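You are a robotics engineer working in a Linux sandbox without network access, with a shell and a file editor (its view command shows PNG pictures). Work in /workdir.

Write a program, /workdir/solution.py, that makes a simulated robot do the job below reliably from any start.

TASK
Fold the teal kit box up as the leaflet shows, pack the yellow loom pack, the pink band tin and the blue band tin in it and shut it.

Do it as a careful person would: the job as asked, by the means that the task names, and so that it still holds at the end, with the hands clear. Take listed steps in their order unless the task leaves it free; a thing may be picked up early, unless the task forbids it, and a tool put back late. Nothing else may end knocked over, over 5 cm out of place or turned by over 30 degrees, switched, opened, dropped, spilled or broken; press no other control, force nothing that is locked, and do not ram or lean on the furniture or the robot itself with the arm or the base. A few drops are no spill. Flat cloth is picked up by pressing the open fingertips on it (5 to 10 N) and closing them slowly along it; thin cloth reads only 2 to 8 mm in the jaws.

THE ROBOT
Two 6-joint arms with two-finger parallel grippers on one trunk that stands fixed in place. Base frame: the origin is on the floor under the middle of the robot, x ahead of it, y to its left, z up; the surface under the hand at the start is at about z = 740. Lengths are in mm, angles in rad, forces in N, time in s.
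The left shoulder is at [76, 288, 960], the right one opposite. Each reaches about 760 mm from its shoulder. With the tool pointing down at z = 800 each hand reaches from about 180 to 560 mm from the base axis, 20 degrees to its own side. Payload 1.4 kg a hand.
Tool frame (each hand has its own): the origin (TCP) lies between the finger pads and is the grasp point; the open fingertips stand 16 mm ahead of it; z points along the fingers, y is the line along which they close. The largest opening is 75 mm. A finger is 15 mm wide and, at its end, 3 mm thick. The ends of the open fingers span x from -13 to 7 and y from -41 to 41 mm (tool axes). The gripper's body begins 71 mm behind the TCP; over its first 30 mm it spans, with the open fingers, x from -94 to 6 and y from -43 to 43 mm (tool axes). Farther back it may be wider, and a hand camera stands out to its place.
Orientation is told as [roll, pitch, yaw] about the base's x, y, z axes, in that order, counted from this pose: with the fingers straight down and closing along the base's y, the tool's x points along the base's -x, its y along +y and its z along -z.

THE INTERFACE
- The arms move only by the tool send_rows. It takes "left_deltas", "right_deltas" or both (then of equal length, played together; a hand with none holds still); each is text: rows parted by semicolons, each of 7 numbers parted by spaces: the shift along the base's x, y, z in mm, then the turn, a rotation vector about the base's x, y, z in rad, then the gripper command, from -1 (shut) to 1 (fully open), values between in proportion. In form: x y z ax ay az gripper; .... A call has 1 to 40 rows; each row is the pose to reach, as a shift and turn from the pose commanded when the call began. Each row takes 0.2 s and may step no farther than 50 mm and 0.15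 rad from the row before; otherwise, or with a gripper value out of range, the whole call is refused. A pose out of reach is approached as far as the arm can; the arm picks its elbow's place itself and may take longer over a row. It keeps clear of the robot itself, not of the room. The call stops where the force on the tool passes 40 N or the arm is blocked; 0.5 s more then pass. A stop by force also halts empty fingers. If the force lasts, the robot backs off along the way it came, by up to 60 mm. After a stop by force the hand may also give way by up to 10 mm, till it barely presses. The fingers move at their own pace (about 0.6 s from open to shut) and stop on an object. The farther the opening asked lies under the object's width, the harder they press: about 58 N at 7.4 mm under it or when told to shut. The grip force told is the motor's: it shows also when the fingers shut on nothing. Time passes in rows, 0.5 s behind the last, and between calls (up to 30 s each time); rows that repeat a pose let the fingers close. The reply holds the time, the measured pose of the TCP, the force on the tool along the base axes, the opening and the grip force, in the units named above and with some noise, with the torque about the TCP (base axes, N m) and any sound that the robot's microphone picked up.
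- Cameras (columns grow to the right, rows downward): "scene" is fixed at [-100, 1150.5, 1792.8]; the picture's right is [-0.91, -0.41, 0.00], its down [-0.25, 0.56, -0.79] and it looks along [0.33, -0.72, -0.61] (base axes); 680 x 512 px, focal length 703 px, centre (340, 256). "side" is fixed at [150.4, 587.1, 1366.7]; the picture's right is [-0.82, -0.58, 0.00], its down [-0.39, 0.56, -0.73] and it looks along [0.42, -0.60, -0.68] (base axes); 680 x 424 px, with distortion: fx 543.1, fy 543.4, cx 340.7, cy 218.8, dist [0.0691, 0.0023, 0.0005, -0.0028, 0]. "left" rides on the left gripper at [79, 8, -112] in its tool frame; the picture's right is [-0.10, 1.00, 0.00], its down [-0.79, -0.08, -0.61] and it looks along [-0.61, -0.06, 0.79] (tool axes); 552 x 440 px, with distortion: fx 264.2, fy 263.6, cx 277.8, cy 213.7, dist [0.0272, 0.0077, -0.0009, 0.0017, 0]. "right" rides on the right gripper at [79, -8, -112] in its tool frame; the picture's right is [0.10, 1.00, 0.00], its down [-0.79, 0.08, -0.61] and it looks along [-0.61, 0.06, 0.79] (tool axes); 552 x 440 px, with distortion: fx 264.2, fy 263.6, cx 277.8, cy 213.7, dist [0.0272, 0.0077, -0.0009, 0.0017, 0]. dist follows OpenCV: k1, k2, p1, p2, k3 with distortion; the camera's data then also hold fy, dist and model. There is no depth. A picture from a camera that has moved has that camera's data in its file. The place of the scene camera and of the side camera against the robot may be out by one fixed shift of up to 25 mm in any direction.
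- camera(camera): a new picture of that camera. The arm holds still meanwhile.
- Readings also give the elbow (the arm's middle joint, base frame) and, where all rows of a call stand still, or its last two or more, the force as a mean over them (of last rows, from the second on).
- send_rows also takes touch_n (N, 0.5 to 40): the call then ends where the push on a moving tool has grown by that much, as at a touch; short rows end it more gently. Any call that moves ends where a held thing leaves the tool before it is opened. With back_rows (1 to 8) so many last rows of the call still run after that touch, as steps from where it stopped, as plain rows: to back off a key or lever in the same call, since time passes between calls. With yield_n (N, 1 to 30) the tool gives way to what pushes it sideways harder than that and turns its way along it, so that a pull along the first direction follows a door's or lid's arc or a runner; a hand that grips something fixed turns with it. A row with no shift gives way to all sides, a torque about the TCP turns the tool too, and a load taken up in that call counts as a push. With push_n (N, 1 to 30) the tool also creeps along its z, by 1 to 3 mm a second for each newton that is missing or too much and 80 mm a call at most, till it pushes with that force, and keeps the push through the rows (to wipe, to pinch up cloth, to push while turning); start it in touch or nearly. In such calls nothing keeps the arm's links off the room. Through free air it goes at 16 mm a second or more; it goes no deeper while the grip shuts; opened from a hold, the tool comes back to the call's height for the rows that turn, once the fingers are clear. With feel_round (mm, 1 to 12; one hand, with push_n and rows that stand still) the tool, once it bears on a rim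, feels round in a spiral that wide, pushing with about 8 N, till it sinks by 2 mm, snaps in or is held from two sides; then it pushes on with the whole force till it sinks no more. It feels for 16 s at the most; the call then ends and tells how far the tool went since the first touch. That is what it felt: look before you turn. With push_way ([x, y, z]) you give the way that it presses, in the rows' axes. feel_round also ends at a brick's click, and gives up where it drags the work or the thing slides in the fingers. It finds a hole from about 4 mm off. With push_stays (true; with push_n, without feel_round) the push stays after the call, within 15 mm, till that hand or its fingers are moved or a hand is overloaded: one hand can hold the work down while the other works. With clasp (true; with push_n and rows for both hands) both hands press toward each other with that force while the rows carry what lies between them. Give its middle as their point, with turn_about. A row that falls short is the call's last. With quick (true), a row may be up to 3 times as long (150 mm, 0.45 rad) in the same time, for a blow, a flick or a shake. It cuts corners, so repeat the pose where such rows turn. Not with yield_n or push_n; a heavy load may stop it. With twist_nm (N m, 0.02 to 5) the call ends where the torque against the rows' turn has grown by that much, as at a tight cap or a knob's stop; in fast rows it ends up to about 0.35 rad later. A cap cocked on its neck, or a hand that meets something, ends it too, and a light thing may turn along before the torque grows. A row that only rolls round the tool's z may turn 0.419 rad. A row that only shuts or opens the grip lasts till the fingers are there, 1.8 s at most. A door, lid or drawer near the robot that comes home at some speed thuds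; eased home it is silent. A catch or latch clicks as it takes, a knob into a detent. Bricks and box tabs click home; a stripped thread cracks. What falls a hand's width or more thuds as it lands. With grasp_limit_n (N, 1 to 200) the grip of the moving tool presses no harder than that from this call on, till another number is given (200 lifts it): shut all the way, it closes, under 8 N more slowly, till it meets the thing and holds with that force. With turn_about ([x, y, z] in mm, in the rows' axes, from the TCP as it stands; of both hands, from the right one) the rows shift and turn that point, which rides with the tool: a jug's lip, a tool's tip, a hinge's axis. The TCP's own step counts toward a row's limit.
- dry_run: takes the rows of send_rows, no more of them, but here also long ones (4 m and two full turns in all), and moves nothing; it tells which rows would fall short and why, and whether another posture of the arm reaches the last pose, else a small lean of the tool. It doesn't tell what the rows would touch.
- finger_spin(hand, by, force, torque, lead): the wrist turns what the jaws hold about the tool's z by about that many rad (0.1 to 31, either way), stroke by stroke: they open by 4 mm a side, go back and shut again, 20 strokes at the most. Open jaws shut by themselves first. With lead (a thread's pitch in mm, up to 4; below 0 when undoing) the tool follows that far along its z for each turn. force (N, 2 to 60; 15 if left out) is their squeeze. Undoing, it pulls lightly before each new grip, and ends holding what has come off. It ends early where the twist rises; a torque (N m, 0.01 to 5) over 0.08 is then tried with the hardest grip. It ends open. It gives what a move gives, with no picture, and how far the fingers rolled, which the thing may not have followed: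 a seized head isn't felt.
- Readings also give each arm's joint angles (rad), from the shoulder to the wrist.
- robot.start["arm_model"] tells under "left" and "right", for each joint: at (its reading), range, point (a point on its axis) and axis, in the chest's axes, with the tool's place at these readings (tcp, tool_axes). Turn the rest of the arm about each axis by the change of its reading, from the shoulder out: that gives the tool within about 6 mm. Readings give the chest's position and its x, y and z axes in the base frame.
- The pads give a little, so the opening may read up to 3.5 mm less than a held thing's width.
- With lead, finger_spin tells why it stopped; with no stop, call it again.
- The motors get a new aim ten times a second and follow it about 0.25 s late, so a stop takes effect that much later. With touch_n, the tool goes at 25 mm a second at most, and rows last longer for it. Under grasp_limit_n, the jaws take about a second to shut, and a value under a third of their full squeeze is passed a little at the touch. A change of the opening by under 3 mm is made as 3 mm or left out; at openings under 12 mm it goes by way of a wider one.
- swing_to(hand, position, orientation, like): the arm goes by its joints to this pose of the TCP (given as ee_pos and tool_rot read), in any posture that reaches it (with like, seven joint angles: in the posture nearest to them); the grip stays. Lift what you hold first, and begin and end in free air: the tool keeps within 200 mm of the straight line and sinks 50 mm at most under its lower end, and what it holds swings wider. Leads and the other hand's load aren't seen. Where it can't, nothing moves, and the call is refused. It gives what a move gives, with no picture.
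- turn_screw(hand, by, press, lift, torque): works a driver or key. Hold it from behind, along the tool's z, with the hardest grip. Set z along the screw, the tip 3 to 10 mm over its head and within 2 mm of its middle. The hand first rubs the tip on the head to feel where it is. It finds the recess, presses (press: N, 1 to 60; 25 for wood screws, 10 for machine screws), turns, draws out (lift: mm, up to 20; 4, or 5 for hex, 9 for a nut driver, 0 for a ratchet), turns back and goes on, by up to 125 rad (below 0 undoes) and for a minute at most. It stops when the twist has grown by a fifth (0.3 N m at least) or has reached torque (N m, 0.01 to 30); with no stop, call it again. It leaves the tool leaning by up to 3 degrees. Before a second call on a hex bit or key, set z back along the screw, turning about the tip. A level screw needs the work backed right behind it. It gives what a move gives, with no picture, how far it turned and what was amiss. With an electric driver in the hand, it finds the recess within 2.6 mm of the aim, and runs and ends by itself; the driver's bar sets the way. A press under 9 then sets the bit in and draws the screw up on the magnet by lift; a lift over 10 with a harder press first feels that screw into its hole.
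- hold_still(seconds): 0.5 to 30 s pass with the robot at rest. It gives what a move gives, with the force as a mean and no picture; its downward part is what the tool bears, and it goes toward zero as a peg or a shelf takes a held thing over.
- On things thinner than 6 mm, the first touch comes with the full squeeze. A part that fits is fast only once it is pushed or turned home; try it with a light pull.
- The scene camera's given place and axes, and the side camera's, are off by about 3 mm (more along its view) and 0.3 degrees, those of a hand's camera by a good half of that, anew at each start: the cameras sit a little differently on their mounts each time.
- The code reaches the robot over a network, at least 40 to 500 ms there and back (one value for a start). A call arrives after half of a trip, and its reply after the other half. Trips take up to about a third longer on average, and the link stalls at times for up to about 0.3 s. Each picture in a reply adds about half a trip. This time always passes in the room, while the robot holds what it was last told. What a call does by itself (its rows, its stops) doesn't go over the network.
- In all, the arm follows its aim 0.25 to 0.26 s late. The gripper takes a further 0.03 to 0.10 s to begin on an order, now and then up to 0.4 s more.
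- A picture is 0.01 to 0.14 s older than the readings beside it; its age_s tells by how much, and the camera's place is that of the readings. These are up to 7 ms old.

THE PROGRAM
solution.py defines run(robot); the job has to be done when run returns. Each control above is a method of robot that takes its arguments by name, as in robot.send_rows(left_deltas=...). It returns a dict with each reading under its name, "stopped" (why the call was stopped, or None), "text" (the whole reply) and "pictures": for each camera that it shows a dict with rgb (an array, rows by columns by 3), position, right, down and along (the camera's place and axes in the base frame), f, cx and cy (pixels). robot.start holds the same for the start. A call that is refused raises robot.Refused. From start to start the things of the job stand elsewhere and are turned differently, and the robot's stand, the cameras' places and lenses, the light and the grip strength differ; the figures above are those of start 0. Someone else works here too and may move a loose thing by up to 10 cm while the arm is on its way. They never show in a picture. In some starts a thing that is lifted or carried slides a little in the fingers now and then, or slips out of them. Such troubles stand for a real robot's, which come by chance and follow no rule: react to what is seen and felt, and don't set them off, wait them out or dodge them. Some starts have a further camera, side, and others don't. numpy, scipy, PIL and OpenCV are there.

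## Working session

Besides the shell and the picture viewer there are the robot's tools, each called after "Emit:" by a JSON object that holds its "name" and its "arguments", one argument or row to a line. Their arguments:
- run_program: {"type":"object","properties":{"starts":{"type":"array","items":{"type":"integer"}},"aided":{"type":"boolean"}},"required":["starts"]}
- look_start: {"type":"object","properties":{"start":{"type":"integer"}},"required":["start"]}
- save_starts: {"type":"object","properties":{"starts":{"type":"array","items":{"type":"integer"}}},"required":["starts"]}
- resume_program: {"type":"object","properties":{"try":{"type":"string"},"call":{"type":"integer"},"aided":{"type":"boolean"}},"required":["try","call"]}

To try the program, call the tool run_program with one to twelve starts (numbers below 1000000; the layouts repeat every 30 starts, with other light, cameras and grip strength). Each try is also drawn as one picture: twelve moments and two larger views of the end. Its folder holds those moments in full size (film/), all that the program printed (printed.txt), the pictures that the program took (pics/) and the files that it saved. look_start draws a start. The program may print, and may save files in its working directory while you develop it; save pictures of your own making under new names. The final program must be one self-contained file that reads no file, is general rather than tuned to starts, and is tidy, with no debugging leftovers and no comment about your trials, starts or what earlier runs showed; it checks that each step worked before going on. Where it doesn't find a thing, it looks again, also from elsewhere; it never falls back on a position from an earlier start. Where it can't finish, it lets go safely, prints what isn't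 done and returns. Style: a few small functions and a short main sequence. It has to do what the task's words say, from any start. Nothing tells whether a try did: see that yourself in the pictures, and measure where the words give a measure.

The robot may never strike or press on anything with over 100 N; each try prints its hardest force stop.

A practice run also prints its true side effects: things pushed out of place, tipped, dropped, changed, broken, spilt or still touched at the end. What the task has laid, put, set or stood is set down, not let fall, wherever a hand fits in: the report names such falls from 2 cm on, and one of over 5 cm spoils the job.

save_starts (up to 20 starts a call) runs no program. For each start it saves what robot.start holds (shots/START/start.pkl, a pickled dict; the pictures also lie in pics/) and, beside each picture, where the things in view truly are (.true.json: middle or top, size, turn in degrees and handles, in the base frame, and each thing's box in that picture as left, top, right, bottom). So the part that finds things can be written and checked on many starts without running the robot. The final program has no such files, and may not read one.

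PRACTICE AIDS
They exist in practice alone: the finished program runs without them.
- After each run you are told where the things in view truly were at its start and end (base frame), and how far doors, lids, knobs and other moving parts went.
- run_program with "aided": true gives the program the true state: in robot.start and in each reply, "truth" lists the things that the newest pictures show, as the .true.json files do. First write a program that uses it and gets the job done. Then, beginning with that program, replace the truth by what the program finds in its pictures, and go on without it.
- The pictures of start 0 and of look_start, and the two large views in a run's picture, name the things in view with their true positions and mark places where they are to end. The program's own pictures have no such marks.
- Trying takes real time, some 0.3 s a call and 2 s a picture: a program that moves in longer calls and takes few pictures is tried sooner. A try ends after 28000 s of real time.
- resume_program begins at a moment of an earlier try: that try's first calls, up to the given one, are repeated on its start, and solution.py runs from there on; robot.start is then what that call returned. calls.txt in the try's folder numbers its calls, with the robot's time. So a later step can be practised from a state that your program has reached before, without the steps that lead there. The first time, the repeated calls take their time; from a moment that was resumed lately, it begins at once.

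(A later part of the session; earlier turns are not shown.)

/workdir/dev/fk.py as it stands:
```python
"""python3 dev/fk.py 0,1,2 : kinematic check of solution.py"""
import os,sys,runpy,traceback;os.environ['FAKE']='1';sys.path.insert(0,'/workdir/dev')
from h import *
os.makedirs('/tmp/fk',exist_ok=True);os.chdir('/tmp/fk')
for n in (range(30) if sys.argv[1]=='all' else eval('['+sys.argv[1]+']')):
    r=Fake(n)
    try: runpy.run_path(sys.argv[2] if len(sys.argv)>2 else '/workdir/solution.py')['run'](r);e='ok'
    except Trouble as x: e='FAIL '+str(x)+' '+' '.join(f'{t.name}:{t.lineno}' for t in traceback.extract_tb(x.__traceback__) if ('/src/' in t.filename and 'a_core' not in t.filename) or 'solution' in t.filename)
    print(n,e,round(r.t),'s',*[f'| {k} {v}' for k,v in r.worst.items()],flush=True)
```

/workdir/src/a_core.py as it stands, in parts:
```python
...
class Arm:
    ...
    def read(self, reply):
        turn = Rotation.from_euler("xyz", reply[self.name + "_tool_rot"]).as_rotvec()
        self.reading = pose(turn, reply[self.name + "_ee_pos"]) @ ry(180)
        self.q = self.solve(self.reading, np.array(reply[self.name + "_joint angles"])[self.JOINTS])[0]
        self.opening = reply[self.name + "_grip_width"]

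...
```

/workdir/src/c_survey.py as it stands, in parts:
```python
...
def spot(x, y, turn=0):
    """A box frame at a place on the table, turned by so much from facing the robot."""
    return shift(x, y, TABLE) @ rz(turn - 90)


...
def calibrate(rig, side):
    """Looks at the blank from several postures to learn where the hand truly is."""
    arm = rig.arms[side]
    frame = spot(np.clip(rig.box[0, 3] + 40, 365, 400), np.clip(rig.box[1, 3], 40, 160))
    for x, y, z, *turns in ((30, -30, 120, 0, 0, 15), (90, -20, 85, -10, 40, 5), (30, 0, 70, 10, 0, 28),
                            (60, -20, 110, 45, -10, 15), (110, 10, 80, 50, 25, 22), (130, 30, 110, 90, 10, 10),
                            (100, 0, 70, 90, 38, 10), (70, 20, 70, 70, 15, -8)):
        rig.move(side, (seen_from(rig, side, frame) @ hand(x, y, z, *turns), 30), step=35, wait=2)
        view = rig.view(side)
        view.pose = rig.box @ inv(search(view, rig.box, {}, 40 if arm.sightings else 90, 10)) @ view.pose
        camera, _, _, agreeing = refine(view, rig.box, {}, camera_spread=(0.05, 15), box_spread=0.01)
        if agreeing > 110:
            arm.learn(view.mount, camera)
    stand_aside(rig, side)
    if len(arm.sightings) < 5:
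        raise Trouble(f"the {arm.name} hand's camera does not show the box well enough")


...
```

```bash
cd /workdir; cat dev/rig1.py; grep -n "^def " dev/steps_old.py; sed -n 1,110p dev/steps_old.py
```

```text
import numpy as np,pickle,os
from kin import *
from rig0 import interp,H
from util import camT,boxT
import flat
from scipy.optimize import least_squares
np.set_printoptions(precision=1,suppress=True,linewidth=200)
LOG=[]
KP=np.array([80,80,80,10,10,10.]);SG=np.array([.4,.6,.7,.06,.06,.05])
FR=np.array([.22,.35,.28,.065,.05,.05])
TIP=mk(np.eye(3),[0,0,16])
class Rig:
    """poses are fingertip poses in the box frame s.B"""
    def __init__(s,robot,state=None):
        s.robot=robot;s.r=robot.start;s.dz={h:0. for h in H};s.sg={h:np.zeros(6) for h in H};s.ql={};s.F={h:np.zeros(3) for h in H}
        if isinstance(state,tuple):
            import glob
            state=glob.glob(f'/workdir/runs/{state[0]:03d}*')[0]+f'/st{state[1]}.pkl'
        if state:
            s.__dict__.update(pickle.load(open(state,'rb')));return
        s.K={h:Kin(s.r['arm_model'][h]) for h in H};s.dq={h:np.zeros(6) for h in H}
        s.cmd={h:read(s.r,h) for h in H};s.g={h:1. for h in H};s.n=0;s.A={};s.off={h:np.zeros(3) for h in H};s.note(s.r['truth'])
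        s.aim={h:s.now(h) for h in H}
    def save(s,name):
        pickle.dump({k:v for k,v in s.__dict__.items() if k not in('robot','r')},open(f'{name}.pkl','wb'));print('SAVED',name,'call',s.n,os.getcwd())
    def auto(s): s.qq={h:s.q(h) for h in H};pickle.dump({k:v for k,v in s.__dict__.items() if k not in('robot','r')},open(f'st{s.n}.pkl','wb'))
    def note(s,tr):
        for t in tr:
            if 'now' in t:
                s.A[t['name'][13:]]=t['now']
                if not getattr(type(s.robot),'fake',0): s.__dict__.setdefault('S',{})[''.join(w[0] for w in t['name'][13:].split())]=t['now']
            if t['name']=='teal kit box': s.tb=t
        if not hasattr(s,'B'): s.B=boxT(s.tb);s.B[2,3]=740
    def rebase(s,B=None):
        if B is None: B=boxT(s.tb);B[2,3]=740
        for h in H: s.aim[h]=inv(B)@s.B@s.aim[h]
        s.B=B
    def q(s,h): return s.K[h].ik(read(s.r,h),np.array(s.r[h+'_joint angles'])[JI])[0]
    def now(s,h): return sh(0,0,-s.dz[h])@inv(s.B)@s.K[h].fk(s.q(h)+s.dq[h])@TIP
    def Jt(s,h,q):
        T,J=s.K[h].jac(q);return s.B[:3,:3].T@(J[:3]+np.cross(J[3:].T,T[:3,2]*16).T)/1000
    def force(s,h):
        q=s.q(h);e=s.K[h].ik(s.cmd[h],q)[0]-q-s.sg[h]*FR/KP
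        return np.linalg.lstsq(s.Jt(h,q).T/SG[:,None],KP*e/SG,rcond=None)[0]
    def play(s,paths,grips=None,forces=None,**o):
        n=max(len(p) for p in paths.values());P={};G={}
        for h,p in paths.items():
            q=s.q(h)+s.dq[h];P[h]=[]
            if not hasattr(s,'F'): s.F={h:np.zeros(3) for h in H}
            F=list((forces or {}).get(h,[s.F[h]]));F=(F+[F[-1]]*n)[:n];s.F[h]=np.array(F[-1],float)
            for T,f in zip((p+[p[-1]]*n)[:n],F):
                q,e=s.K[h].ik(s.B@sh(0,0,s.dz[h])@T@inv(TIP),q);s.sg[h]=np.clip(s.sg[h]+(q-s.ql.get(h,q))/.003,-1,1);s.ql[h]=q;m=s.K[h].margin(q-s.dq[h])
                if e>1 or m.min()<.01: raise RuntimeError(f'{h} unreachable {T[:3,3]} {np.degrees(q)} {e}')
                W=s.K[h].fk(q-s.dq[h]+(s.Jt(h,q).T@f+s.sg[h]*FR)/KP*(not getattr(type(s.robot),'fake',0)));W[:3,3]+=s.off[h];P[h].append(W)
            G[h]=(grips or {}).get(h,[s.g[h]]);G[h]=(list(G[h])+[G[h][-1]]*n)[:n];s.g[h]=G[h][-1];s.aim[h]=p[-1]
        if getattr(type(s.robot),'fake',0) and getattr(s,'S',None) is not None:
            import boxm;m={}
            for h,p in paths.items():
                for T,gg in zip(p,G[h]):
                    for k,d in boxm.near(T@inv(TIP),(gg+1)*37.5,1 if h=='left' else -1,s.S,getattr(s,'skip',()) or ()).items(): m[(h[0],)+k]=min(m.get((h[0],)+k,99),d)
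            if m: print(f'   @{s.n+1}',' '.join(f"{'/'.join(k)}:{d:.0f}" for k,d in m.items()))
        Q={h:[s.cmd[h]] for h in P};G2={h:[] for h in P}
        for i in range(n):
            k=max(len(interp(Q[h][-1],P[h][i],48,.145)) for h in P)
            for h in P:
                A=Q[h][-1];w=lg(P[h][i][:3,:3]@A[:3,:3].T);Q[h]+=[mk(rv(w*j/k)@A[:3,:3],A[:3,3]+(P[h][i][:3,3]-A[:3,3])*j/k) for j in range(1,k+1)];G2[h]+=[G[h][i]]*k
        P={h:Q[h][1:] for h in P};G=G2;n=len(G[h])
        for i in range(0,n,40):
            kw={}
            for h,p in P.items():
                p=p[i:i+40];C=s.cmd[h]
                kw[h+'_deltas']=';'.join(' '.join('%.4f'%v for v in[*(T[:3,3]-C[:3,3]),*lg(T[:3,:3]@C[:3,:3].T),g]) for T,g in zip(p,G[h][i:]))
                s.cmd[h]=p[-1]
            s.r=s.robot.send_rows(**kw,**o);s.n+=1
            for h in paths: LOG.append(dict(h=h,n=s.n,qc=s.K[h].ik(s.cmd[h],s.q(h))[0],q=s.q(h),F=s.r.get(h+'_mean force',s.r[h+'_wrist_force']),F1=s.r[h+'_wrist_force'],M=s.r[h+'_ft_torque'],stop=s.r['stopped']))
            odd=[l for l in s.r['text'].split('\n') if not l.startswith(('left_','right_','chest','clock','left joints','right joints'))]
            odd=[l for l in odd if not l.startswith('stops so far')]
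            if odd: print('   !',s.n,odd)
            if s.r['stopped'] and 'left the tool' in s.r['stopped']:
                for h in H: s.cmd[h]=read(s.r,h)
                break
            if s.r['stopped']: s.robot.camera(camera='scene');raise SystemExit
            if s.r['stopped']:
                for h in paths: s.cmd[h]=read(s.r,h);s.aim[h]=s.now(h);s.off[h]=np.zeros(3);s.F[h]=np.zeros(3)
                break
        s.auto();return s.r
    def path(s,h,Ts,mm=25):
        out=[];A=s.aim[h]
        for T in Ts: out+=interp(A,T,mm,.1);A=T
        return out
    def go(s,h,*Ts,mm=25,hold=1,g=None,F=None,**o):
        if g is not None: s.g[h]=g
        if not hasattr(s,'F'): s.F={h:np.zeros(3) for h in H}
        p=s.path(h,Ts or [s.aim[h]],mm);F=s.F[h] if F is None else np.array(F,float)
        n=int(np.linalg.norm(F-s.F[h])/2.5)+1;p=p+[p[-1]]*max(0,n-len(p))
        return s.play({h:p+[p[-1]]*hold},forces={h:[s.F[h]+(F-s.F[h])*(k+1)/len(p) for k in range(len(p))]},**o)
    def shifted(s,h,d): T=s.aim[h].copy();T[:3,3]+=d;return T
    def land(s,h,z,F):
        T=s.aim[h].copy();T[2,3]=z;s.go(h,T,mm=6,F=[0,0,-2.5],hold=2);T=T.copy();T[2,3]=s.now(h)[2,3];s.go(h,T,F=F,hold=2)
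    def settle(s,h,n=2,mask=(1,1,1)):
        for _ in range(n):
            e=(s.aim[h][:3,3]-s.now(h)[:3,3])*mask
            if np.linalg.norm(e)<.7: break
            s.off[h]=s.off[h]+s.B[:3,:3]@e*.8;s.play({h:[s.aim[h]]*3})
    def say(s,h,msg=''):
        if getattr(type(s.robot),'fake',0): return
        N=s.now(h);print(f'[{s.n}]',msg,h,'aim',s.aim[h][:3,3],'at',N[:3,3],'F',s.force(h),*(('w',s.r[h+'_grip_width']) if s.r[h+'_grip_width']>.3 else ()))
    def snap(s,c):
        r=s.robot.camera(camera=c);s.n+=1;s.note(r['truth']);s.auto();return r['pictures'][c]
    def see(s,*cs):
        s.A={}
        for c in cs or('side',): s.snap(c)
        if getattr(type(s.robot),'fake',0): return
        T=inv(s.B)@boxT(s.tb)
        print(f'[{s.n}] box',T[:3,3],np.degrees(lg(T[:3,:3])),'tilt',s.tb['tilt'],' '.join(f"{''.join(w[0] for w in k.split())}={v:.1f}" for k,v in sorted(s.A.items()) if abs(v)>2))
    def calibrate(s,h,poses):
        obs=[];Bz=s.B@mk(np.eye(3),[0,0,.8])
        for T in poses:
            s.go(h,T,mm=35);p=s.snap(h)
            if p is None: continue
            M=inv(read(s.r,h))@camT(p)
            C,n,e=flat.fit_multi(p,inv(Bz)@s.K[h].fk(s.q(h)+s.dq[h])@M)
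            if n>80: obs.append((s.q(h),Bz@C@inv(M)))
            def res(x): return np.r_[np.concatenate([np.r_[(A:=s.K[h].fk(q+x))[:3,3]-G[:3,3],200*lg(A[:3,:3]@G[:3,:3].T)] for q,G in obs]),x*20]
            x=least_squares(res,s.dq[h]);s.dq[h]=x.x;print(h,n,np.degrees(x.x),np.abs(x.fun).max().round(1));s.aim[h]=s.now(h)
def P(x,y,z,yaw=0,pitch=0,roll=0):
    """yaw 0: camera toward the front wall; pitch>0: fingers point away from the camera side; roll>0: fingers point to the tool's left"""
    return ftool([x,y,z],yaw+90,-pitch,roll)
def sh(x=0,y=0,z=0): return mk(np.eye(3),[x,y,z])
3:def ry(a): return mk(rv([0,np.radians(a),0]),[0,0,0])
4:def park(s): return P(s*230,-20,170,s*30,10,s*15)
5:def lean(s,x,y,z,pitch=38,yaw=85): return P(x,y,z,s*yaw,pitch,0)
6:def grip(w): return w/37.5-1
7:def setup(g):
11:def both(g,fn,mm=25,hold=1,F=None,**o):
15:def low(T,w=0): return -min((T[:3,:3]@[x,y,0])[2] for x in(-5,6) for y in(-3-w/2,3+w/2))
16:def touch(g,h,z=1.5):
19:def drag(g,B):
31:def hold(g,s,x,y,**k):
34:def unhold(g,s):
36:def edge(g,h,p,n,w=75):
48:def rx(a): return mk(rv([np.radians(a),0,0]),[0,0,0])
49:def back(g,s=-1,pitch=10,top=170,psi=55):
60:def front(g,s=-1):
69:def ear(g,s,t):
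76:def rz(a): return mk(rv([0,0,np.radians(a)]),[0,0,0])
77:def keys(g,h,K,mm=12,hold=1,**o):
88:def Wb(th): return sh(0,51,.75)@rx(th)
89:def Wf(th): return sh(0,-51,.75)@rx(-th)
90:def Eb(s,th,ph): return Wb(th)@sh(s*83.3)@ry(-s*ph)
91:def Ef(s,th,ph): return Wf(th)@sh(s*83.3)@ry(-s*ph)
93:def lift_edge(g,h,s,x,y,L,w=55,pitch=8,f=3.5,top=80,N=2):
104:def lift_edge(g,h,name,s,x,y,L,w=55,pitch=8,f=3.2):
117:def hold(g,s,x,y,pitch=45,yaw=80,f=12,roll=0):
120:def unhold(g,s):
122:def front(g,s=-1):
127:def ear(g,s,t):
133:def front(g,s=-1,w=36):
139:def ear(g,s,t,th=90):
146:def front(g,s=-1,w=36):
156:def stroke(g,h,p,n,f=3.0):
162:def flap(g,s,y=22,w=55,pitch=15):
174:def roll(g,s,w=40,pitch=25):
183:def flap(g,s,y=22,w=55,pitch=15):
195:def chain(a,b,r):
197:def roll(g,s,w=40,pitch=25):
209:def roll(g,s,w=44,pitch=25):
223:def raise_side(g,s,pitch=25):
232:def roll(g,s,w=34,pitch=25):
242:def curl(g,s,pitch=25):
250:def roll(g,s,pitch=25):
260:def curl(g,s,pitch=25):
266:def roll(g,s,pitch=25):
275:def front(g,s=-1,w=36,x=-10):
285:def ear(g,s,t,th=90):
292:def hold2(g,s,x,y,w=60,pitch=40,f=20):
295:def slide(g,s,D):
297:def unhold(g,s):
299:def will(g,skip='',**a):
302:def hold2(g,s,x,y,w=60,pitch=40,f=20,roll=0):
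305:def unhold(g,s):
307:def ear(g,s,t,phi=125):
314:def up(s,x,y,z,lean=20,yaw=90,roll=0): return sh(x,y,z)@rx(roll)@P(0,0,0,-s*yaw,-lean,0)
315:def hold2(g,s,x,y,w=60,pitch=25,f=20,roll=0):
318:def ear(g,s,t,phi=125):
325:def Q(x,y,z,yaw=0,lx=0,ly=0):
328:def hold2(g,s,x,y,w,yaw,lx,ly=0,f=20):
331:def ear(g,s,t,phi=125):
338:def ear(g,s,t,phi=125):
345:def ear(g,s,t,phi=125):
353:def roll(g,s,o,pitch=35):
369:def ear(g,s,t,flat=True,wmin=6,ln=45):
377:def roll(g,s,o,pitch=35):
392:def slide(g,s,D):
from rig1 import *
HN={-1:'left',1:'right'}
def ry(a): return mk(rv([0,np.radians(a),0]),[0,0,0])
def park(s): return P(s*230,-20,170,s*30,10,s*15)
def lean(s,x,y,z,pitch=38,yaw=85): return P(x,y,z,s*yaw,pitch,0)
def grip(w): return w/37.5-1
def setup(g):
    g.play({HN[s]:g.path(HN[s],[P(s*260,0,190,s*20,0,0)],40) for s in HN})
    for s in HN:
        g.calibrate(HN[s],[P(s*40,40,130,0,10,0),P(s*90,20,100,s*60,25,0),P(s*60,-10,80,s*10,10,s*35)]);g.go(HN[s],park(s),mm=40)
def both(g,fn,mm=25,hold=1,F=None,**o):
    p={HN[s]:g.path(HN[s],fn(s) if isinstance(fn(s),list) else [fn(s)],mm) for s in HN};n=max(map(len,p.values()))
    p={h:[v[int(np.ceil((k+1)*len(v)/n))-1] for k in range(n)]+[v[-1]]*hold for h,v in p.items()}
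    return g.play(p,forces=None if F is None else {h:[g.F[h]+(np.array(F)-g.F[h])*(k+1)/n for k in range(n)] for h in p},**o)
def low(T,w=0): return -min((T[:3,:3]@[x,y,0])[2] for x in(-5,6) for y in(-3-w/2,3+w/2))
def touch(g,h,z=1.5):
    if getattr(type(g.robot),'fake',0): return
    T=g.aim[h].copy();T[2,3]=z+low(T)-3;g.go(h,T,mm=4,F=[0,0,-3],hold=2);e=g.now(h)[2,3]-z-low(T);g.dz[h]+=e;T=T.copy();T[2,3]+=3;g.aim[h]=T;print(h,'dz',g.dz[h].round(1))
def drag(g,B):
    D=inv(g.B)@B;g.g={h:-1 for h in H};R=lambda s:(D@lean(s,0,0,0,25,60))[:3,:3]
    at=lambda s,z,M=np.eye(4):mk(R(s),(M@[s*110,0,z+1.5+low(mk(R(s),0)),1])[:3])
    both(g,lambda s:at(s,40),35);both(g,lambda s:at(s,8))
    for h in H: touch(g,h)
    both(g,lambda s:at(s,0),4,0,[0,0,-4])
    e={s:(g.now(HN[s])[:3,3]-at(s,0)[:3,3])*[1,1,0] for s in HN}
    for s in HN: v=at(s,0,D)[:3,3]-at(s,0)[:3,3];g.F[HN[s]]=g.F[HN[s]]+v/np.linalg.norm(v)*1.2
    both(g,lambda s:sh(*e[s])@at(s,0,D),10)
    for s in HN: g.say(HN[s],'drag')
    both(g,lambda s:sh(0,0,8)@g.now(HN[s]),4,0,[0,0,0]);both(g,lambda s:[sh(0,0,60)@g.aim[HN[s]],D@park(s)],35);g.see('scene')
    g.rebase(B if getattr(type(g.robot),'fake',0) else None)
def hold(g,s,x,y,**k):
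    h=HN[s];z=1.5+low(lean(s,0,0,0,**k));g.go(h,lean(s,x,y,90,**k),g=-1,mm=35);g.go(h,lean(s,x,y,z+6,**k));g.say(h)
    g.go(h,lean(s,x,y,z,**k),F=[0,0,-3],mm=4,hold=1);g.go(h,F=[0,0,-14]);g.say(h,'hold')
def unhold(g,s):
    h=HN[s];g.go(h,F=[0,0,0],hold=0);g.go(h,g.shifted(h,[0,0,90]),park(s),mm=35)
def edge(g,h,p,n,w=75):
    """p(u,z): pose with the pad u outside the edge and z over the table; n: outward way"""
    F=lambda f,z:np.r_[-f*np.array(n,float),z]
    g.go(h,p(8,70),g=grip(w),mm=35)
    for k in range(2):
        g.go(h,p(6,8),F=[0,0,0])
        if k==0: g.say(h)
        g.land(h,p(0,-1)[2,3],[0,0,-1.5]);z=g.aim[h][2,3]-p(0,0)[2,3]
        g.go(h,p(0,z),F=F(4,-1.5),mm=3,hold=1);g.say(h,f'edge z{z:.1f}');g.go(h,F=F(4,0),hold=0)
        if k==0: g.go(h,p(-.5,z+8),F=F(4,.3),mm=5,hold=0);g.go(h,p(11,z+8),F=[0,0,0],hold=0)
    g.go(h,p(-.5,z+9),F=F(4,.3),mm=6,hold=0)
    return z
def rx(a): return mk(rv([np.radians(a),0,0]),[0,0,0])
def back(g,s=-1,pitch=10,top=170,psi=55):
    h=HN[s];R=P(0,0,0,0,pitch,s*3);p=lambda u,z:sh(s*(118.5+u),160,z+6*np.sin(np.radians(pitch)))@R@sh(0,s*37.5)
    z=edge(g,h,p,(s,0))
    g.go(h,*[p(41*np.cos(a)-41,z+41*np.sin(a)) for a in(.5,.8,1.05)],F=[-s,0,0],mm=8);g.see(h)
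    g.go(h,p(-5,20),F=[0,0,0],mm=8);G=P(s*77.2,160,12,0,pitch,0);g.go(h,G);g.go(h,g=-1,hold=3);g.say(h,'wing');g.see(h)
    def at(th):
        ps=psi*np.sin(min(th,170)/170*np.pi/2);t=np.radians(th);return sh(0,51+50*np.cos(t),.75+50*np.sin(t))@rx(ps)@sh(0,-101,-.75)@G
    g.go(h,*[at(t) for t in range(15,91,15)],mm=10);g.say(h,'up');g.see('scene')
    g.go(h,*[at(t) for t in np.linspace(105,top,6)],mm=10);g.say(h,'over');g.see('scene',h)
    end=lambda th,ps:sh(0,51+50*np.cos(np.radians(th)),.75+50*np.sin(np.radians(th)))@rx(ps)@sh(0,-101,-.75)@G
    g.go(h,*[end(th,ps) for th,ps in zip(np.linspace(top,92,6),np.linspace(psi,40,6))],mm=10);g.go(h,g=0,hold=2);g.go(h,g.aim[h]@sh(0,0,-60));g.see('scene',h)
def front(g,s=-1):
    h=HN[s];x=s*50;R=P(0,0,0,s*90,10,-s*3);p=lambda u,z:sh(x,-101.2-u,z+1)@R@sh(0,-s*37.5)
    z=edge(g,h,p,(0,-1))
    g.go(h,*[p(50*np.cos(a)-50,z+50*np.sin(a)) for a in(.5,.8,1.05)],p(-48,42),F=[0,.5,0],mm=8);g.see(h)
    g.go(h,p(-20,35),p(5,30),F=[0,0,0],mm=8);g.go(h,g.shifted(h,[0,0,35]))
    c=lambda y,z:P(x,y,z,s*90,20,0);g.go(h,c(-110,70),g=-1);g.go(h,c(-105,22));g.see(h)
    A=[c(-80,28),c(-60,34),c(-42,34),c(-28,26),c(-20,14)]
    g.go(h,*A,mm=8);g.go(h,c(-19,5),F=[0,0,-4],hold=1);g.say(h,'flat');g.see('scene',h)
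    g.go(h,A[-1],F=[0,0,0],hold=0);g.go(h,*A[-2:0:-1],c(-70,36),mm=10);g.go(h,c(-75,90));g.see(h,'scene')
def ear(g,s,t):
    h=HN[s];p=lambda x,y,z=18:lean(s,s*x,t*y,z)
    g.go(h,p(135,72,90),g=-1,mm=35);g.go(h,p(118,70));g.settle(h)
    A=[p(83.3+30*np.cos(a)+8*np.sin(a),51-30*np.sin(a)+5*np.cos(a)) for a in np.radians([0,30,60,90,120,150,180])]
    g.go(h,*A,mm=10);g.say(h,'ear');g.see(h,'scene')
    g.go(h,*A[-2:2:-1],p(108,25),mm=10);g.see(h);g.go(h,p(125,25,90))

def rz(a): return mk(rv([0,0,np.radians(a)]),[0,0,0])
def keys(g,h,K,mm=12,hold=1,**o):
    """K: list of (pose, width or None, force or None)"""
    Ts=[];W=[];F=[];A=g.aim[h];w=(g.g[h]+1)*37.5;f=g.F[h]
    for k in K:
        T,w2,f2=(list(k)+[None,None])[:3] if isinstance(k,tuple) else (k,None,None)
        w2=w if w2 is None else w2;f2=f if f2 is None else np.array(f2,float)
        n=max(len(interp(A,T,mm,.1)),int(abs(w2-w)/13)+1,int(np.linalg.norm(f2-f)/2.6)+1);d=lg(T[:3,:3]@A[:3,:3].T)
        for j in range(1,n+1):
            Ts.append(mk(rv(d*j/n)@A[:3,:3],A[:3,3]+(T[:3,3]-A[:3,3])*j/n));W.append(grip(w+(w2-w)*j/n));F.append(f+(f2-f)*j/n)
        A,w,f=T,w2,f2
    return g.play({h:Ts+[Ts[-1]]*hold},grips={h:W},forces={h:F},**o)
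def Wb(th): return sh(0,51,.75)@rx(th)
def Wf(th): return sh(0,-51,.75)@rx(-th)
def Eb(s,th,ph): return Wb(th)@sh(s*83.3)@ry(-s*ph)
def Ef(s,th,ph): return Wf(th)@sh(s*83.3)@ry(-s*ph)
O=[0,0,0]
def lift_edge(g,h,s,x,y,L,w=55,pitch=8,f=3.5,top=80,N=2):
    """friction lift of a flap whose edge is at s*x, hinge L further in"""
    R=P(0,0,0,0,pitch,s*3);z0=low(R);p=lambda u,z,w=w:sh(s*(x+u),y,z+z0)@R@sh(0,s*w/2);F=lambda f,z:[-s*f,0,z]
    keys(g,h,[(p(9,50),w,O)],30,0);keys(g,h,[p(8,8)],12,0)
    for i in range(N):
        g.play({h:[p(7,4),p(7,0),p(7,-2),p(7,-2)]},forces={h:[F(0,0),F(0,-1),F(0,-1.5)]});z=g.now(h)[2,3]-p(0,0)[2,3]
        g.play({h:[p(4,z),p(0,z),p(0,z),p(0,z),p(0,z),p(-1,z+10)]},forces={h:[F(1,-1),F(2,-1),F(2.5,-1),F(2.5,-1),F(f,-.5),F(f,0)]})
        if i<N-1: keys(g,h,[(p(10,z+10),None,O)],6,0)
    print('table z',round(z,1))
    keys(g,h,[(p(L*np.cos(a)-L,z+L*np.sin(a)),None,F(f*np.cos(a)**3,0)) for a in np.radians(np.arange(25,top+1,14))],12)
    return p,z
def lift_edge(g,h,name,s,x,y,L,w=55,pitch=8,f=3.2):
    R=P(0,0,0,0,pitch,s*3);z0=low(R);p=lambda u,z,w=w:sh(s*(x+u),y,z+z0)@R@sh(0,s*w/2);F=lambda f,z:[-s*f,0,z]
    arc=lambda z,dz:p(np.sqrt(L*L-dz*dz)-L,z+dz);fake=getattr(type(g.robot),'fake',0)
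    keys(g,h,[(p(10,50),w,O)],30,0);a=0;out=[]
    for i in range(5):
        g.play({h:[p(10,12),p(8,4),p(7,0),p(7,-2),p(7,-2)]},forces={h:[F(0,0),F(0,0),F(0,-1),F(0,-1.5)]});z=g.now(h)[2,3]-p(0,0)[2,3]
        g.play({h:[p(4,z),p(0,z),p(0,z),p(0,z),p(0,z),arc(z,8),arc(z,15),arc(z,21)]},forces={h:[F(1,-1),F(2,-1),F(2.5,-1),F(2.5,-1),F(f,-.5),F(f,0)]})
```

```bash
cd /workdir; cat dev/boxm.py dev/body.py dev/util.py dev/reach.py; ls start0 start0/pics; cat start0/pics/000_scene.true.json 2>/dev/null | head -c 3000; ls shots | head -40
```

```text
import numpy as np,cv2
from kin import *
from scipy.spatial import ConvexHull
def mirror(p): return p+[(-x,y) for x,y in p[::-1]]
# name: parent, hinge point, outward way, outline
PAN={'floor':(None,(0,0),(0,1),mirror([(85.7,-51),(85.7,51)])),
 'fw':('floor',(0,-51),(0,-1),mirror([(83.3,-51),(83.3,-101.2),(10.5,-101.2),(7.5,-94),(0.1,-91)])),
 'bw':('floor',(0,51),(0,1),mirror([(83.3,51),(83.3,100),(77.2,101)])),
 'l':('bw',(0,101),(0,1),mirror([(77.2,101),(77.2,200.6)])),
 'tf':('l',(0,200.6),(0,1),mirror([(72,200.6),(72,228),(65.6,241.5),(52,245.8)]))}
for c,s in(('l',-1),('r',1)):
    m=lambda p,t=1:[(s*x,t*y) for x,y in p]
    ear=[(83.3,53),(129.8,57),(129.8,84),(105,98.3),(83.3,99.6)]
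    PAN[c+'fe']=('fw',(s*83.3,-75),(s,0),m(ear,-1));PAN[c+'be']=('bw',(s*83.3,75),(s,0),m(ear))
    PAN[c+'lw']=('l',(s*77.2,150),(s,0),m([(77.2,103.5),(86,106),(96.4,113),(107.5,127),(118.5,146),(118.5,182),(77.2,196.5)]))
    PAN[c+'ow']=('floor',(s*85.7,0),(s,0),m([(85.7,-52.6),(135.7,-52.6),(135.7,52.6),(85.7,52.6)]))
    PAN[c+'wt']=(c+'ow',(s*135.7,0),(s,0),m([(135.7,-48.8),(140.4,-48.6),(140.4,48.6),(135.7,48.8)]))
    PAN[c+'iw']=(c+'wt',(s*140.4,0),(s,0),m([(140.4,-48.6),(189,-45.7),(189,45.7),(140.4,48.6)]))
def frames(A):
    T={}
    for k,(p,h,n,_) in PAN.items():
        if p is None: T[k]=mk(np.eye(3),[0,0,.75]);continue
        R=rv(np.array([n[1],-n[0],0])*np.radians(A.get(k,0)));h=np.array([*h,0]);T[k]=T[p]@mk(R,h-R@h)
    return T
def _pts(o):
    o=np.array(o,float);E=[np.linspace(a,b,int(np.linalg.norm(b-a)/2.5)+2) for a,b in zip(o,np.roll(o,-1,0))]
    G=np.stack(np.meshgrid(*[np.arange(a+1,b,3) for a,b in zip(o.min(0),o.max(0))]),-1).reshape(-1,2)
    G=np.array([g for g in G if cv2.pointPolygonTest(o.astype(np.float32),tuple(g),False)>0]).reshape(-1,2);P=np.vstack(E+[G]);return np.c_[P,np.zeros(len(P)),np.ones(len(P))]
PTS={k:_pts(v[3]) for k,v in PAN.items()}
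import body
_H={}
def hulls(w,side):
    k=(round(w),side)
    if k not in _H:
        p=body.hand(max(k[0],0),side);p['wrist']=body.cyl((-44,0,-150),(-44,0,-200),38);_H[k]={n:ConvexHull(v).equations for n,v in p.items()}
    return _H[k]
def near(T,w,side,A,skip=(),lim=4):
    """T: TCP in the box frame"""
    out={};F=frames(A);Ti=inv(T)
    for k,P in PTS.items():
        if k in skip: continue
        Q=P@(Ti@F[k]).T
        if np.linalg.norm(Q[:,:3]-[0,0,-80],axis=1).min()>170: continue
        for n,E in hulls(w,side).items():
            d=(Q@E.T).max(1).min()-.75
            if d<lim: out[(k,n)]=d
    return out
import numpy as np,cv2
from kin import *
from util import proj,camT
from scipy.spatial import ConvexHull
def boxp(x,y,z): return np.array([[a,b,c] for a in x for b in y for c in z],float)
def cyl(a,b,r,n=10):
    a,b=np.array(a,float),np.array(b,float);d=(b-a)/np.linalg.norm(b-a);u=np.cross(d,[.3,.5,.8]);u/=np.linalg.norm(u);v=np.cross(d,u)
    c=r*(np.cos(t:=np.arange(n)*2*np.pi/n)[:,None]*u+np.sin(t)[:,None]*v);return np.vstack([a+c,b+c])
def hand(w,side):
    out={}
    for s in(1,-1):
        F=np.vstack([boxp((-5,6),(0,3),(16,)),boxp((-45,6),(0,22),(-60,)),boxp((-45,6),(0,22),(-71,))]);F[:,1]=(F[:,1]+w/2)*s;out['f%d'%s]=F
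    out['palm']=boxp((-94,6),(-43,43),(-71,-101))
    out['motor']=cyl((-44,0,-100),(-44,0,-150),33)
    out['rod']=cyl((-15,0,-112),(80,8*side,-116),7)
    out['cam']=boxp((68,96),(8*side-12,8*side+12),(-128,-104))
    return out
def draw(im,p,C,parts,col):
    for V in parts:
        uv=proj(p,C,V).astype(np.float32);cv2.polylines(im,[(cv2.convexHull(uv)*16).astype(np.int32)],True,col,1,cv2.LINE_AA,4)
def tf(T,V): return V@T[:3,:3].T+T[:3,3]
def line(a,b,r,n): return np.c_[np.linspace(a,b,n),np.linspace(*(r if np.ndim(r) else (r,r)),n)]
def spheres(K,q,w,side):
    T,A,P=K.fk(q,True);S=[]
    for s in(1,-1):
        S+=[line((0,s*(w/2+1.5),13),(-5,s*(w/2+10),-62),(4,11),6),line((-8,s*(w/2+3),0),(-38,s*(w/2+10),-62),(5,11),5)]
    S+=[line((x,-30,-86),(x,30,-86),15,4) for x in(-9,-32,-56,-79)]
    S+=[line((-44,0,-115),(-44,0,-175),33,3),line((-10,0,-135),(78,8*side,-125),8,6),[[83,8*side,-122,18]]]
    S=np.vstack(S);S[:,:3]=tf(T,S[:,:3]);c=tf(T,np.array([-44,0,-166.]))
    return np.vstack([S,line(c+A[4]*40,c+A[4]*72,36,2),line(P[3]-A[3]*15,P[3]+A[3]*15,38,2),line(P[3],P[2],33,7),line(P[2],P[1],35,7)])
def gap(a,b): return (np.linalg.norm(a[:,None,:3]-b[None,:,:3],axis=2)-a[:,3:]-b[:,3]).min()
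def beam(a,x=150,z0=850,z1=900):
    a=a[:-4];return (np.hypot(np.maximum(a[:,0]-x,0),np.maximum(np.maximum(z0-a[:,2],a[:,2]-z1),0))-a[:,3]).min()
import json,glob,pickle,numpy as np,cv2
from scipy.spatial.transform import Rotation as Rot
def loadpic(path):
    p=json.load(open(path[:-4]+'.json')); p={k:(np.array(v) if isinstance(v,list) else v) for k,v in p.items()}
    p['rgb']=cv2.imread(path)[:,:,::-1].copy(); return p
def truth(s):
    T={}
    for f in sorted(glob.glob(f'/workdir/shots/{s}/pics/*.true.json')):
        for t in json.load(open(f))['things']: T[t['name']]=t
    return T
def start(s): return pickle.load(open(f'/workdir/shots/{s}/start.pkl','rb'))
def Kd(p): return np.array([[p['f'],0,p['cx']],[0,p.get('fy',p['f']),p['cy']],[0,0,1.]]),np.array(p.get('dist',[0,0,0,0,0]),float)
def camT(p):
    T=np.eye(4);M=np.array([p['right'],p['down'],p['along']]).T
    U,_,V=np.linalg.svd(M);T[:3,:3]=U@V;T[:3,3]=p['position'];return T
def proj(p,Tcam,P):
    q=(np.asarray(P,float)-Tcam[:3,3])@Tcam[:3,:3]
    x=q[...,0]/q[...,2];y=q[...,1]/q[...,2];K,d=Kd(p);r=x*x+y*y;k=1+d[0]*r+d[1]*r*r+d[4]*r**3
    return np.stack([K[0,0]*(x*k+2*d[2]*x*y+d[3]*(r+2*x*x))+K[0,2],K[1,1]*(y*k+d[2]*(r+2*y*y)+2*d[3]*x*y)+K[1,2]],-1)
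def boxT(t):
    T=np.eye(4);T[:3,:3]=Rot.from_euler('z',t['yaw'],degrees=True).as_matrix();T[:3,3]=t['centre'];return T
def rect(p,Tcam,x0,x1,y0,y1,s,z=0.75):
    X,Y=np.meshgrid(np.arange(x0,x1,1/s),np.arange(y1,y0,-1/s))
    uv=proj(p,Tcam,np.stack([X,Y,X*0+z],-1)).astype(np.float32)
    return cv2.remap(p['rgb'],uv[...,0],uv[...,1],cv2.INTER_CUBIC)
def montage(ims,n,path,f=1):
    h=max(i.shape[0] for i in ims);w=max(i.shape[1] for i in ims)
    ims=[np.pad(i,((0,h-i.shape[0]),(0,w-i.shape[1]),(0,0))) for i in ims]
    while len(ims)%n: ims.append(ims[0]*0)
    M=np.vstack([np.hstack(ims[i:i+n]) for i in range(0,len(ims),n)])
    if f!=1: M=cv2.resize(M,None,fx=f,fy=f,interpolation=cv2.INTER_AREA if f<1 else cv2.INTER_CUBIC)
    cv2.imwrite(path,M[:,:,::-1])
import sys;sys.path.insert(0,'/workdir/dev')
from steps import *
import util,body
S=util.start(19);K={h:Kin(S['arm_model'][h]) for h in H}
def margin(h,B,Ts,v=False):
    k=K[h];q=k.at.copy();m=99;why='';A=k.fk(q);bm=999
    for T in Ts:
        G=B@T@inv(TIP)
        for X in interp(A,G,200,.6): q,e=k.ik(X,q)
        A=G;g=np.degrees(k.margin(q))
        if e>1: return -99,'x',0
        bm=min(bm,body.beam(body.spheres(k,q,40,1 if h=='left' else -1)))
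        if g.min()<m: m=g.min();why='123456'[g.argmin()]
    return m,why,bm
def table(name,h,Ts,xs=(330,375),ys=(-60,0,80,160,220),yaws=(0,15,30,45)):
    print(name,h)
    for x in xs:
        for y in ys: print(f'  {x} {y:4d}',*[ '%4.0f(%s)%s'%((r:=margin(h,mk(rv([0,0,np.radians(a-90)]),[x,y,740]),Ts))[0],r[1],'b' if r[2]<18 else ' ') for a in yaws])
if __name__=='__main__':
  for s in(-1,1):
    h=HN[s];I=lambda x,z,r,w=0:sh(s*x,0,z)@ry(s*r)@P(0,0,0,0,35,0)@sh(0,-s*w/2)
    table('ear',h,[Q(s*x,t*y,22,-s*90,s*45,0) for t in(1,-1) for x,y in((116,95),(61,48),(116,26))])
    table('roll',h,[I(205,8,45),I(95,82,35),I(53,50,30,42),I(83,22,-15)])
start0:
pics

start0/pics:
000_left.json
000_left.png
000_right.json
000_right.png
000_scene.json
000_scene.png
000_side.json
000_side.png
0
1
10
11
12
13
14
15
16
17
18
19
2
20
21
22
23
24
25
26
27
28
29
3
4
5
6
7
8
9
```

```bash
cd /workdir; sed -n 110,200p dev/steps_old.py; cat solution.py; ls runs | tail -5
```

```text
        g.play({h:[p(4,z),p(0,z),p(0,z),p(0,z),p(0,z),arc(z,8),arc(z,15),arc(z,21)]},forces={h:[F(1,-1),F(2,-1),F(2.5,-1),F(2.5,-1),F(f,-.5),F(f,0)]})
        if a>5 or fake and i: break
        g.snap(h);out.append(g.A.get(name))
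        keys(g,h,[(p(10,z+21),None,O)],6,0);g.snap(h);a=g.A.get(name) or 0;out.append(a)
    keys(g,h,[arc(z,27),(arc(z,32),None,F(2,0)),(p(-L+12,z+34),None,O),(p(-L+5,z+30),None,O)],7,0);g.snap(h)
    print(name,round(z,1),out,g.A.get(name))
    return p,z
def hold(g,s,x,y,pitch=45,yaw=80,f=12,roll=0):
    h=HN[s];c=lambda z:sh(x,y,z)@rx(roll)@lean(s,0,0,0,pitch,yaw);z=1.5+low(c(0))
    keys(g,h,[(c(95),0,O)],35,0);keys(g,h,[c(z+10)],20,0);keys(g,h,[(c(z),None,[0,0,-3])],4,1);keys(g,h,[(c(z),None,[0,0,-f])]);g.say(h,'hold')
def unhold(g,s):
    h=HN[s];keys(g,h,[(g.aim[h],None,O),g.shifted(h,[0,0,85]),lean(s,s*200,-20,130,25,50)],30,0)
def front(g,s=-1):
    h=HN[s];c=lambda y,z,r:sh(s*45,y,z)@rx(r)@lean(s,0,0,0,15,85)
    keys(g,h,[(c(-115,80,10),0,O)],30,0);keys(g,h,[c(-112,10,15)],20);g.see(h)
    keys(g,h,[c(-100,9,15),c(-90,19,15),c(-77,28,15),c(-55,32,10),c(-35,29,5),c(-24,20,0),c(-19,9,0),(c(-18,5,0),None,[0,0,-3])],8);g.say(h,'flat');g.see('scene')
    keys(g,h,[(c(-20,14,0),None,O),c(-30,26,0),c(-45,32,5),c(-68,33,10),c(-75,80,10)],10);g.see(h,'scene')
def ear(g,s,t):
    h=HN[s];p=lambda x,y,z=16:sh(s*x,t*y,z)@rx(12)@lean(s,0,0,0,38,80)
    keys(g,h,[(p(160,75,75),0,O)],30,0);keys(g,h,[p(118,72)],20);g.see(h)
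    A=[p(83.3+30*np.cos(a)+6*np.sin(a),53-30*np.sin(a)+5*np.cos(a)) for a in np.radians([0,30,60,90,120,145,165])]
    keys(g,h,A,10);g.say(h,'ear');g.see(h,'scene')
    keys(g,h,A[-2:2:-1]+[p(112,25),p(150,25,50)],10);g.see(h)
def front(g,s=-1,w=36):
    h=HN[s];c=lambda y,z,r:sh(s*40,y,z)@rx(r)@lean(s,0,0,0,20,90)@sh(0,-s*w/2)
    keys(g,h,[(c(-112,70,15),w,O)],30,0);keys(g,h,[c(-108,6,18)],20);g.see(h)
    keys(g,h,[c(-97,6,18),c(-91,14,18),c(-80,22,18),c(-68,26,18)],6);g.say(h);g.see(h)
    keys(g,h,[c(-50,29,15),c(-35,28,10),c(-24,20,6),c(-18,10,5),(c(-17,5,5),None,[0,0,-4])],8);g.say(h,'flat');g.see('scene',h)
    keys(g,h,[(c(-20,14,5),None,O),c(-30,26,5),c(-45,32,5),c(-68,33,8),c(-70,80,8)],10);g.see(h,'scene')
def ear(g,s,t,th=90):
    h=HN[s];k=np.cos(np.radians(th))
    p=lambda x,y,r,z=16,pt=48:sh(s*x,t*(y+z*k),z)@rx(t*r)@lean(s,0,0,0,pt,72)
    keys(g,h,[(p(170,75+20*k,-5,70),0,O)],30,0);keys(g,h,[p(118,75+20*k,-5)],20);g.see(h)
    A=[p(118,55,0),p(116,36,8),p(105,24,12),p(86,20,14),p(68,22,16),p(55,30,16),p(50,39,16)]
    keys(g,h,A,10);g.say(h,'ear');g.see(h,'scene')
    keys(g,h,A[-2:2:-1]+[p(112,22,12),p(150,22,10,50)],10);g.see(h)
def front(g,s=-1,w=36):
    h=HN[s];c=lambda y,z,r:sh(s*30,y,z)@rx(r)@lean(s,0,0,0,20,90)@sh(0,-s*w/2)
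    keys(g,h,[(c(-112,70,15),w,O)],30,0);keys(g,h,[c(-108,6,18)],20)
    e=lambda t,o=14:c(-51-50*np.cos(np.radians(t))+o*.3,50*np.sin(np.radians(t))-o*.95,18)
    keys(g,h,[(e(24),None,[0,1,0]),(e(35),None,[0,1.5,0]),e(48)],6);g.say(h);g.see(h)
    keys(g,h,[e(60),e(72)],6);g.say(h);g.see(h)
    keys(g,h,[(c(-51,33,12),None,[0,1,0])],6);g.say(h);g.see(h)
    keys(g,h,[(c(-34,29,10),None,[0,1.5,-1])],6);g.say(h);g.see(h)
    keys(g,h,[c(-24,20,6),c(-18,10,5),(c(-17,5,5),None,[0,.5,-4])],8);g.say(h,'flat');g.see('scene',h)
    keys(g,h,[(c(-20,14,5),None,O),c(-30,26,5),c(-45,32,5),c(-68,33,8),c(-70,80,8)],10);g.see(h,'scene')
def stroke(g,h,p,n,f=3.0):
    """land outside the edge, push; returns the felt edge place (u,z)"""
    F=lambda f,z:np.r_[-f*np.array(n,float),z]
    g.play({h:[p(12,12),p(9,4),p(8,0),p(8,-2),p(8,-2)]},forces={h:[F(0,0),F(0,0),F(0,-1),F(0,-1.5)]});z=g.now(h)[2,3]-p(0,0)[2,3]
    g.play({h:[p(4,z),p(0,z),p(-3,z),p(-3,z),p(-3,z)]},forces={h:[F(1,-1.5),F(2,-1.5),F(f,-1.5)]})
    d=g.now(h)[:3,3]-p(0,0)[:3,3];return d[:2]@n,d[2]
def flap(g,s,y=22,w=55,pitch=15):
    h=HN[s];R=P(0,0,0,0,pitch,s*3);z0=low(R);p=lambda u,z:sh(s*(189+u),y,z+z0)@R@sh(0,s*w/2);F=lambda f,z:[-s*f,0,z];nm=h+' outer wall'
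    keys(g,h,[(p(12,70),w,O)],30,0);fake=getattr(type(g.robot),'fake',0)
    for i in range(3):
        u,z=stroke(g,h,p,(s,0));print('edge',round(u,1),round(z,1))
        if i==2 or i and (fake or a>2): break
        keys(g,h,[(p(u,z),None,F(3,0)),(p(u-.5,z+8),None,F(2.5,0)),(p(u-1,z+16),None,F(1.5,0)),(p(u-3,z+24),None,F(1,0))],8,0);g.see(h)
        keys(g,h,[(p(12,z+24),None,O)],6,0);g.see(h);a=g.A.get(nm,0)*2+g.A.get(h+' wall top',0)+g.A.get(h+' inner wall',0)
    e=lambda a,b,o=3:p(52*np.cos(np.radians(a))+51*np.cos(np.radians(a+b))-103,52*np.sin(np.radians(a))+51*np.sin(np.radians(a+b))-o)
    keys(g,h,[(p(u,z),None,F(2.5,0)),(e(5,7),None,F(1.5,0)),e(10,14),e(20,28),(e(30,42),None,F(1,0))],9);g.say(h);g.see(h)
    keys(g,h,[e(40,52),(e(42,50,22),None,O),p(-100,64),p(-116,62)],9);g.say(h);g.see(h,'scene')
    keys(g,h,[p(-70,66),p(-40,80),p(-35,115)],12);g.see(h,'scene')
def roll(g,s,w=40,pitch=25):
    h=HN[s];I=lambda x,z,r,w=w:sh(s*x,0,z)@ry(s*r)@P(0,0,0,0,pitch,0)@sh(0,-s*w/2)
    keys(g,h,[(I(185,125,20),w,O),I(180,64,28)],25);g.see(h)
    keys(g,h,[I(120,64,28),I(70,63,28)],12);g.say(h);g.see(h,'scene')
    keys(g,h,[I(50,58,28)],8);g.say(h);g.see(h)
    keys(g,h,[I(48,45,22),I(49,32,14)],8);g.say(h);g.see(h,'scene')
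    keys(g,h,[(I(58,20,6,30),30),(I(70,14,0,19),19)],6);g.say(h);g.see(h)
    keys(g,h,[(I(83.5,14,0,0),0)],6,hold=3);g.say(h);g.see(h,'scene')
    keys(g,h,[(g.aim[h],25),g.shifted(h,[0,0,80])],15);g.see(h,'scene')
def flap(g,s,y=22,w=55,pitch=15):
    h=HN[s];R=P(0,0,0,0,pitch,s*3);z0=low(R);p=lambda u,z:sh(s*(189+u),y,z+z0)@R@sh(0,s*w/2);F=lambda f,z:[-s*f,0,z];nm=h+' outer wall'
    keys(g,h,[(p(12,70),w,O)],30,0);fake=getattr(type(g.robot),'fake',0)
    for i in range(4):
        u,z=stroke(g,h,p,(s,0));print('edge',round(u,1),round(z,1))
        e=lambda a,b,o=0:p(u+52*np.cos(np.radians(a))+51*np.cos(np.radians(a+b))-103,z+52*np.sin(np.radians(a))+51*np.sin(np.radians(a+b))-o)
        keys(g,h,[(p(u,z),None,F(3,0)),(e(3,3),None,F(2.7,0)),(e(6,7),None,F(2,0)),(e(9,12),None,F(1.5,0)),(e(15,22,2),None,F(1.2,0))],8,0);g.see(h)
        if fake or g.A.get(nm,0)>5: break
        keys(g,h,[(p(12,z+40),None,O)],10,0)
    keys(g,h,[e(22,32,4),(e(30,42,6),None,F(1,0))],9);g.say(h);g.see(h)
    keys(g,h,[e(40,52,8),(e(42,50,22),None,O),p(-100,64),p(-116,62)],9);g.say(h);g.see(h,'scene')
    keys(g,h,[p(-70,66),p(-40,80),p(-35,115)],12);g.see(h,'scene')
def chain(a,b,r):
    e=lambda t:np.array([np.cos(np.radians(t)),np.sin(np.radians(t))]);return np.array([85.7,.75])+50*e(a)+4.7*e(a+b/2)+r*e(a+b)
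def roll(g,s,w=40,pitch=25):
    h=HN[s];I=lambda x,z,r,w=w:sh(s*x,0,z)@ry(s*r)@P(0,0,0,0,pitch,0)@sh(0,-s*w/2)
    keys(g,h,[(I(215,80,25),0,O)],25,0);J=lambda x,z,r:I(x,z,r,0)
    keys(g,h,[J(205,9,35),J(182,9,35)],20);g.see(h)
import sys;sys.path.insert(0,'/workdir/dev')
from h import *
def run(robot):
    g=begin(robot);survey(g);anchor(g)
067_start19
068_start19
069_start19
069_start3
069_start8
```

View /workdir/start0/pics/000_scene.png

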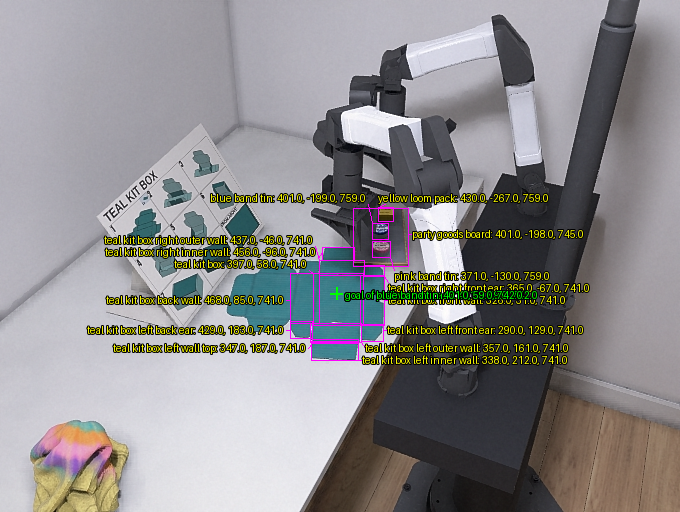

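```bash
cd /workdir; python3 - <<'E'
p='src/c_survey.py';s=open(p).read()
s=s.replace("frame = spot(np.clip(rig.box[0, 3] + 40, 365, 400), np.clip(rig.box[1, 3], 40, 160))","frame = spot(np.clip(rig.box[0, 3] + 40, 365, 390), np.clip(rig.box[1, 3], 40, 160 if side == LEFT else 125))")
open(p,'w').write(s)
E
time python3 dev/fk.py all
```

```text
0 ok 49 s
1 FAIL the right hand cannot reach far enough run:4 survey:62 calibrate:47 34 s
2 ok 49 s
3 ok 49 s
4 ok 49 s
5 FAIL the right hand cannot reach far enough run:4 survey:62 calibrate:47 34 s
6 ok 49 s
7 ok 49 s
8 FAIL the right hand cannot reach far enough run:4 survey:62 calibrate:47 34 s
9 ok 50 s
10 ok 50 s
11 FAIL the right hand cannot reach far enough run:4 survey:62 calibrate:47 34 s
12 ok 49 s
13 ok 49 s
14 FAIL the right hand cannot reach far enough run:4 survey:62 calibrate:47 34 s
15 ok 49 s
16 ok 49 s
17 ok 49 s
18 ok 50 s
19 ok 49 s
20 ok 49 s
21 FAIL the right hand cannot reach far enough run:4 survey:62 calibrate:47 34 s
22 ok 50 s
23 ok 50 s
24 FAIL the right hand cannot reach far enough run:4 survey:62 calibrate:47 34 s
25 FAIL the right hand cannot reach far enough run:4 survey:62 calibrate:47 35 s
26 ok 49 s
27 FAIL the right hand cannot reach far enough run:4 survey:62 calibrate:47 34 s
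28 ok 49 s
29 ok 49 s
real	2m25.100s
user	2m23.137s
sys	0m0.553s
```

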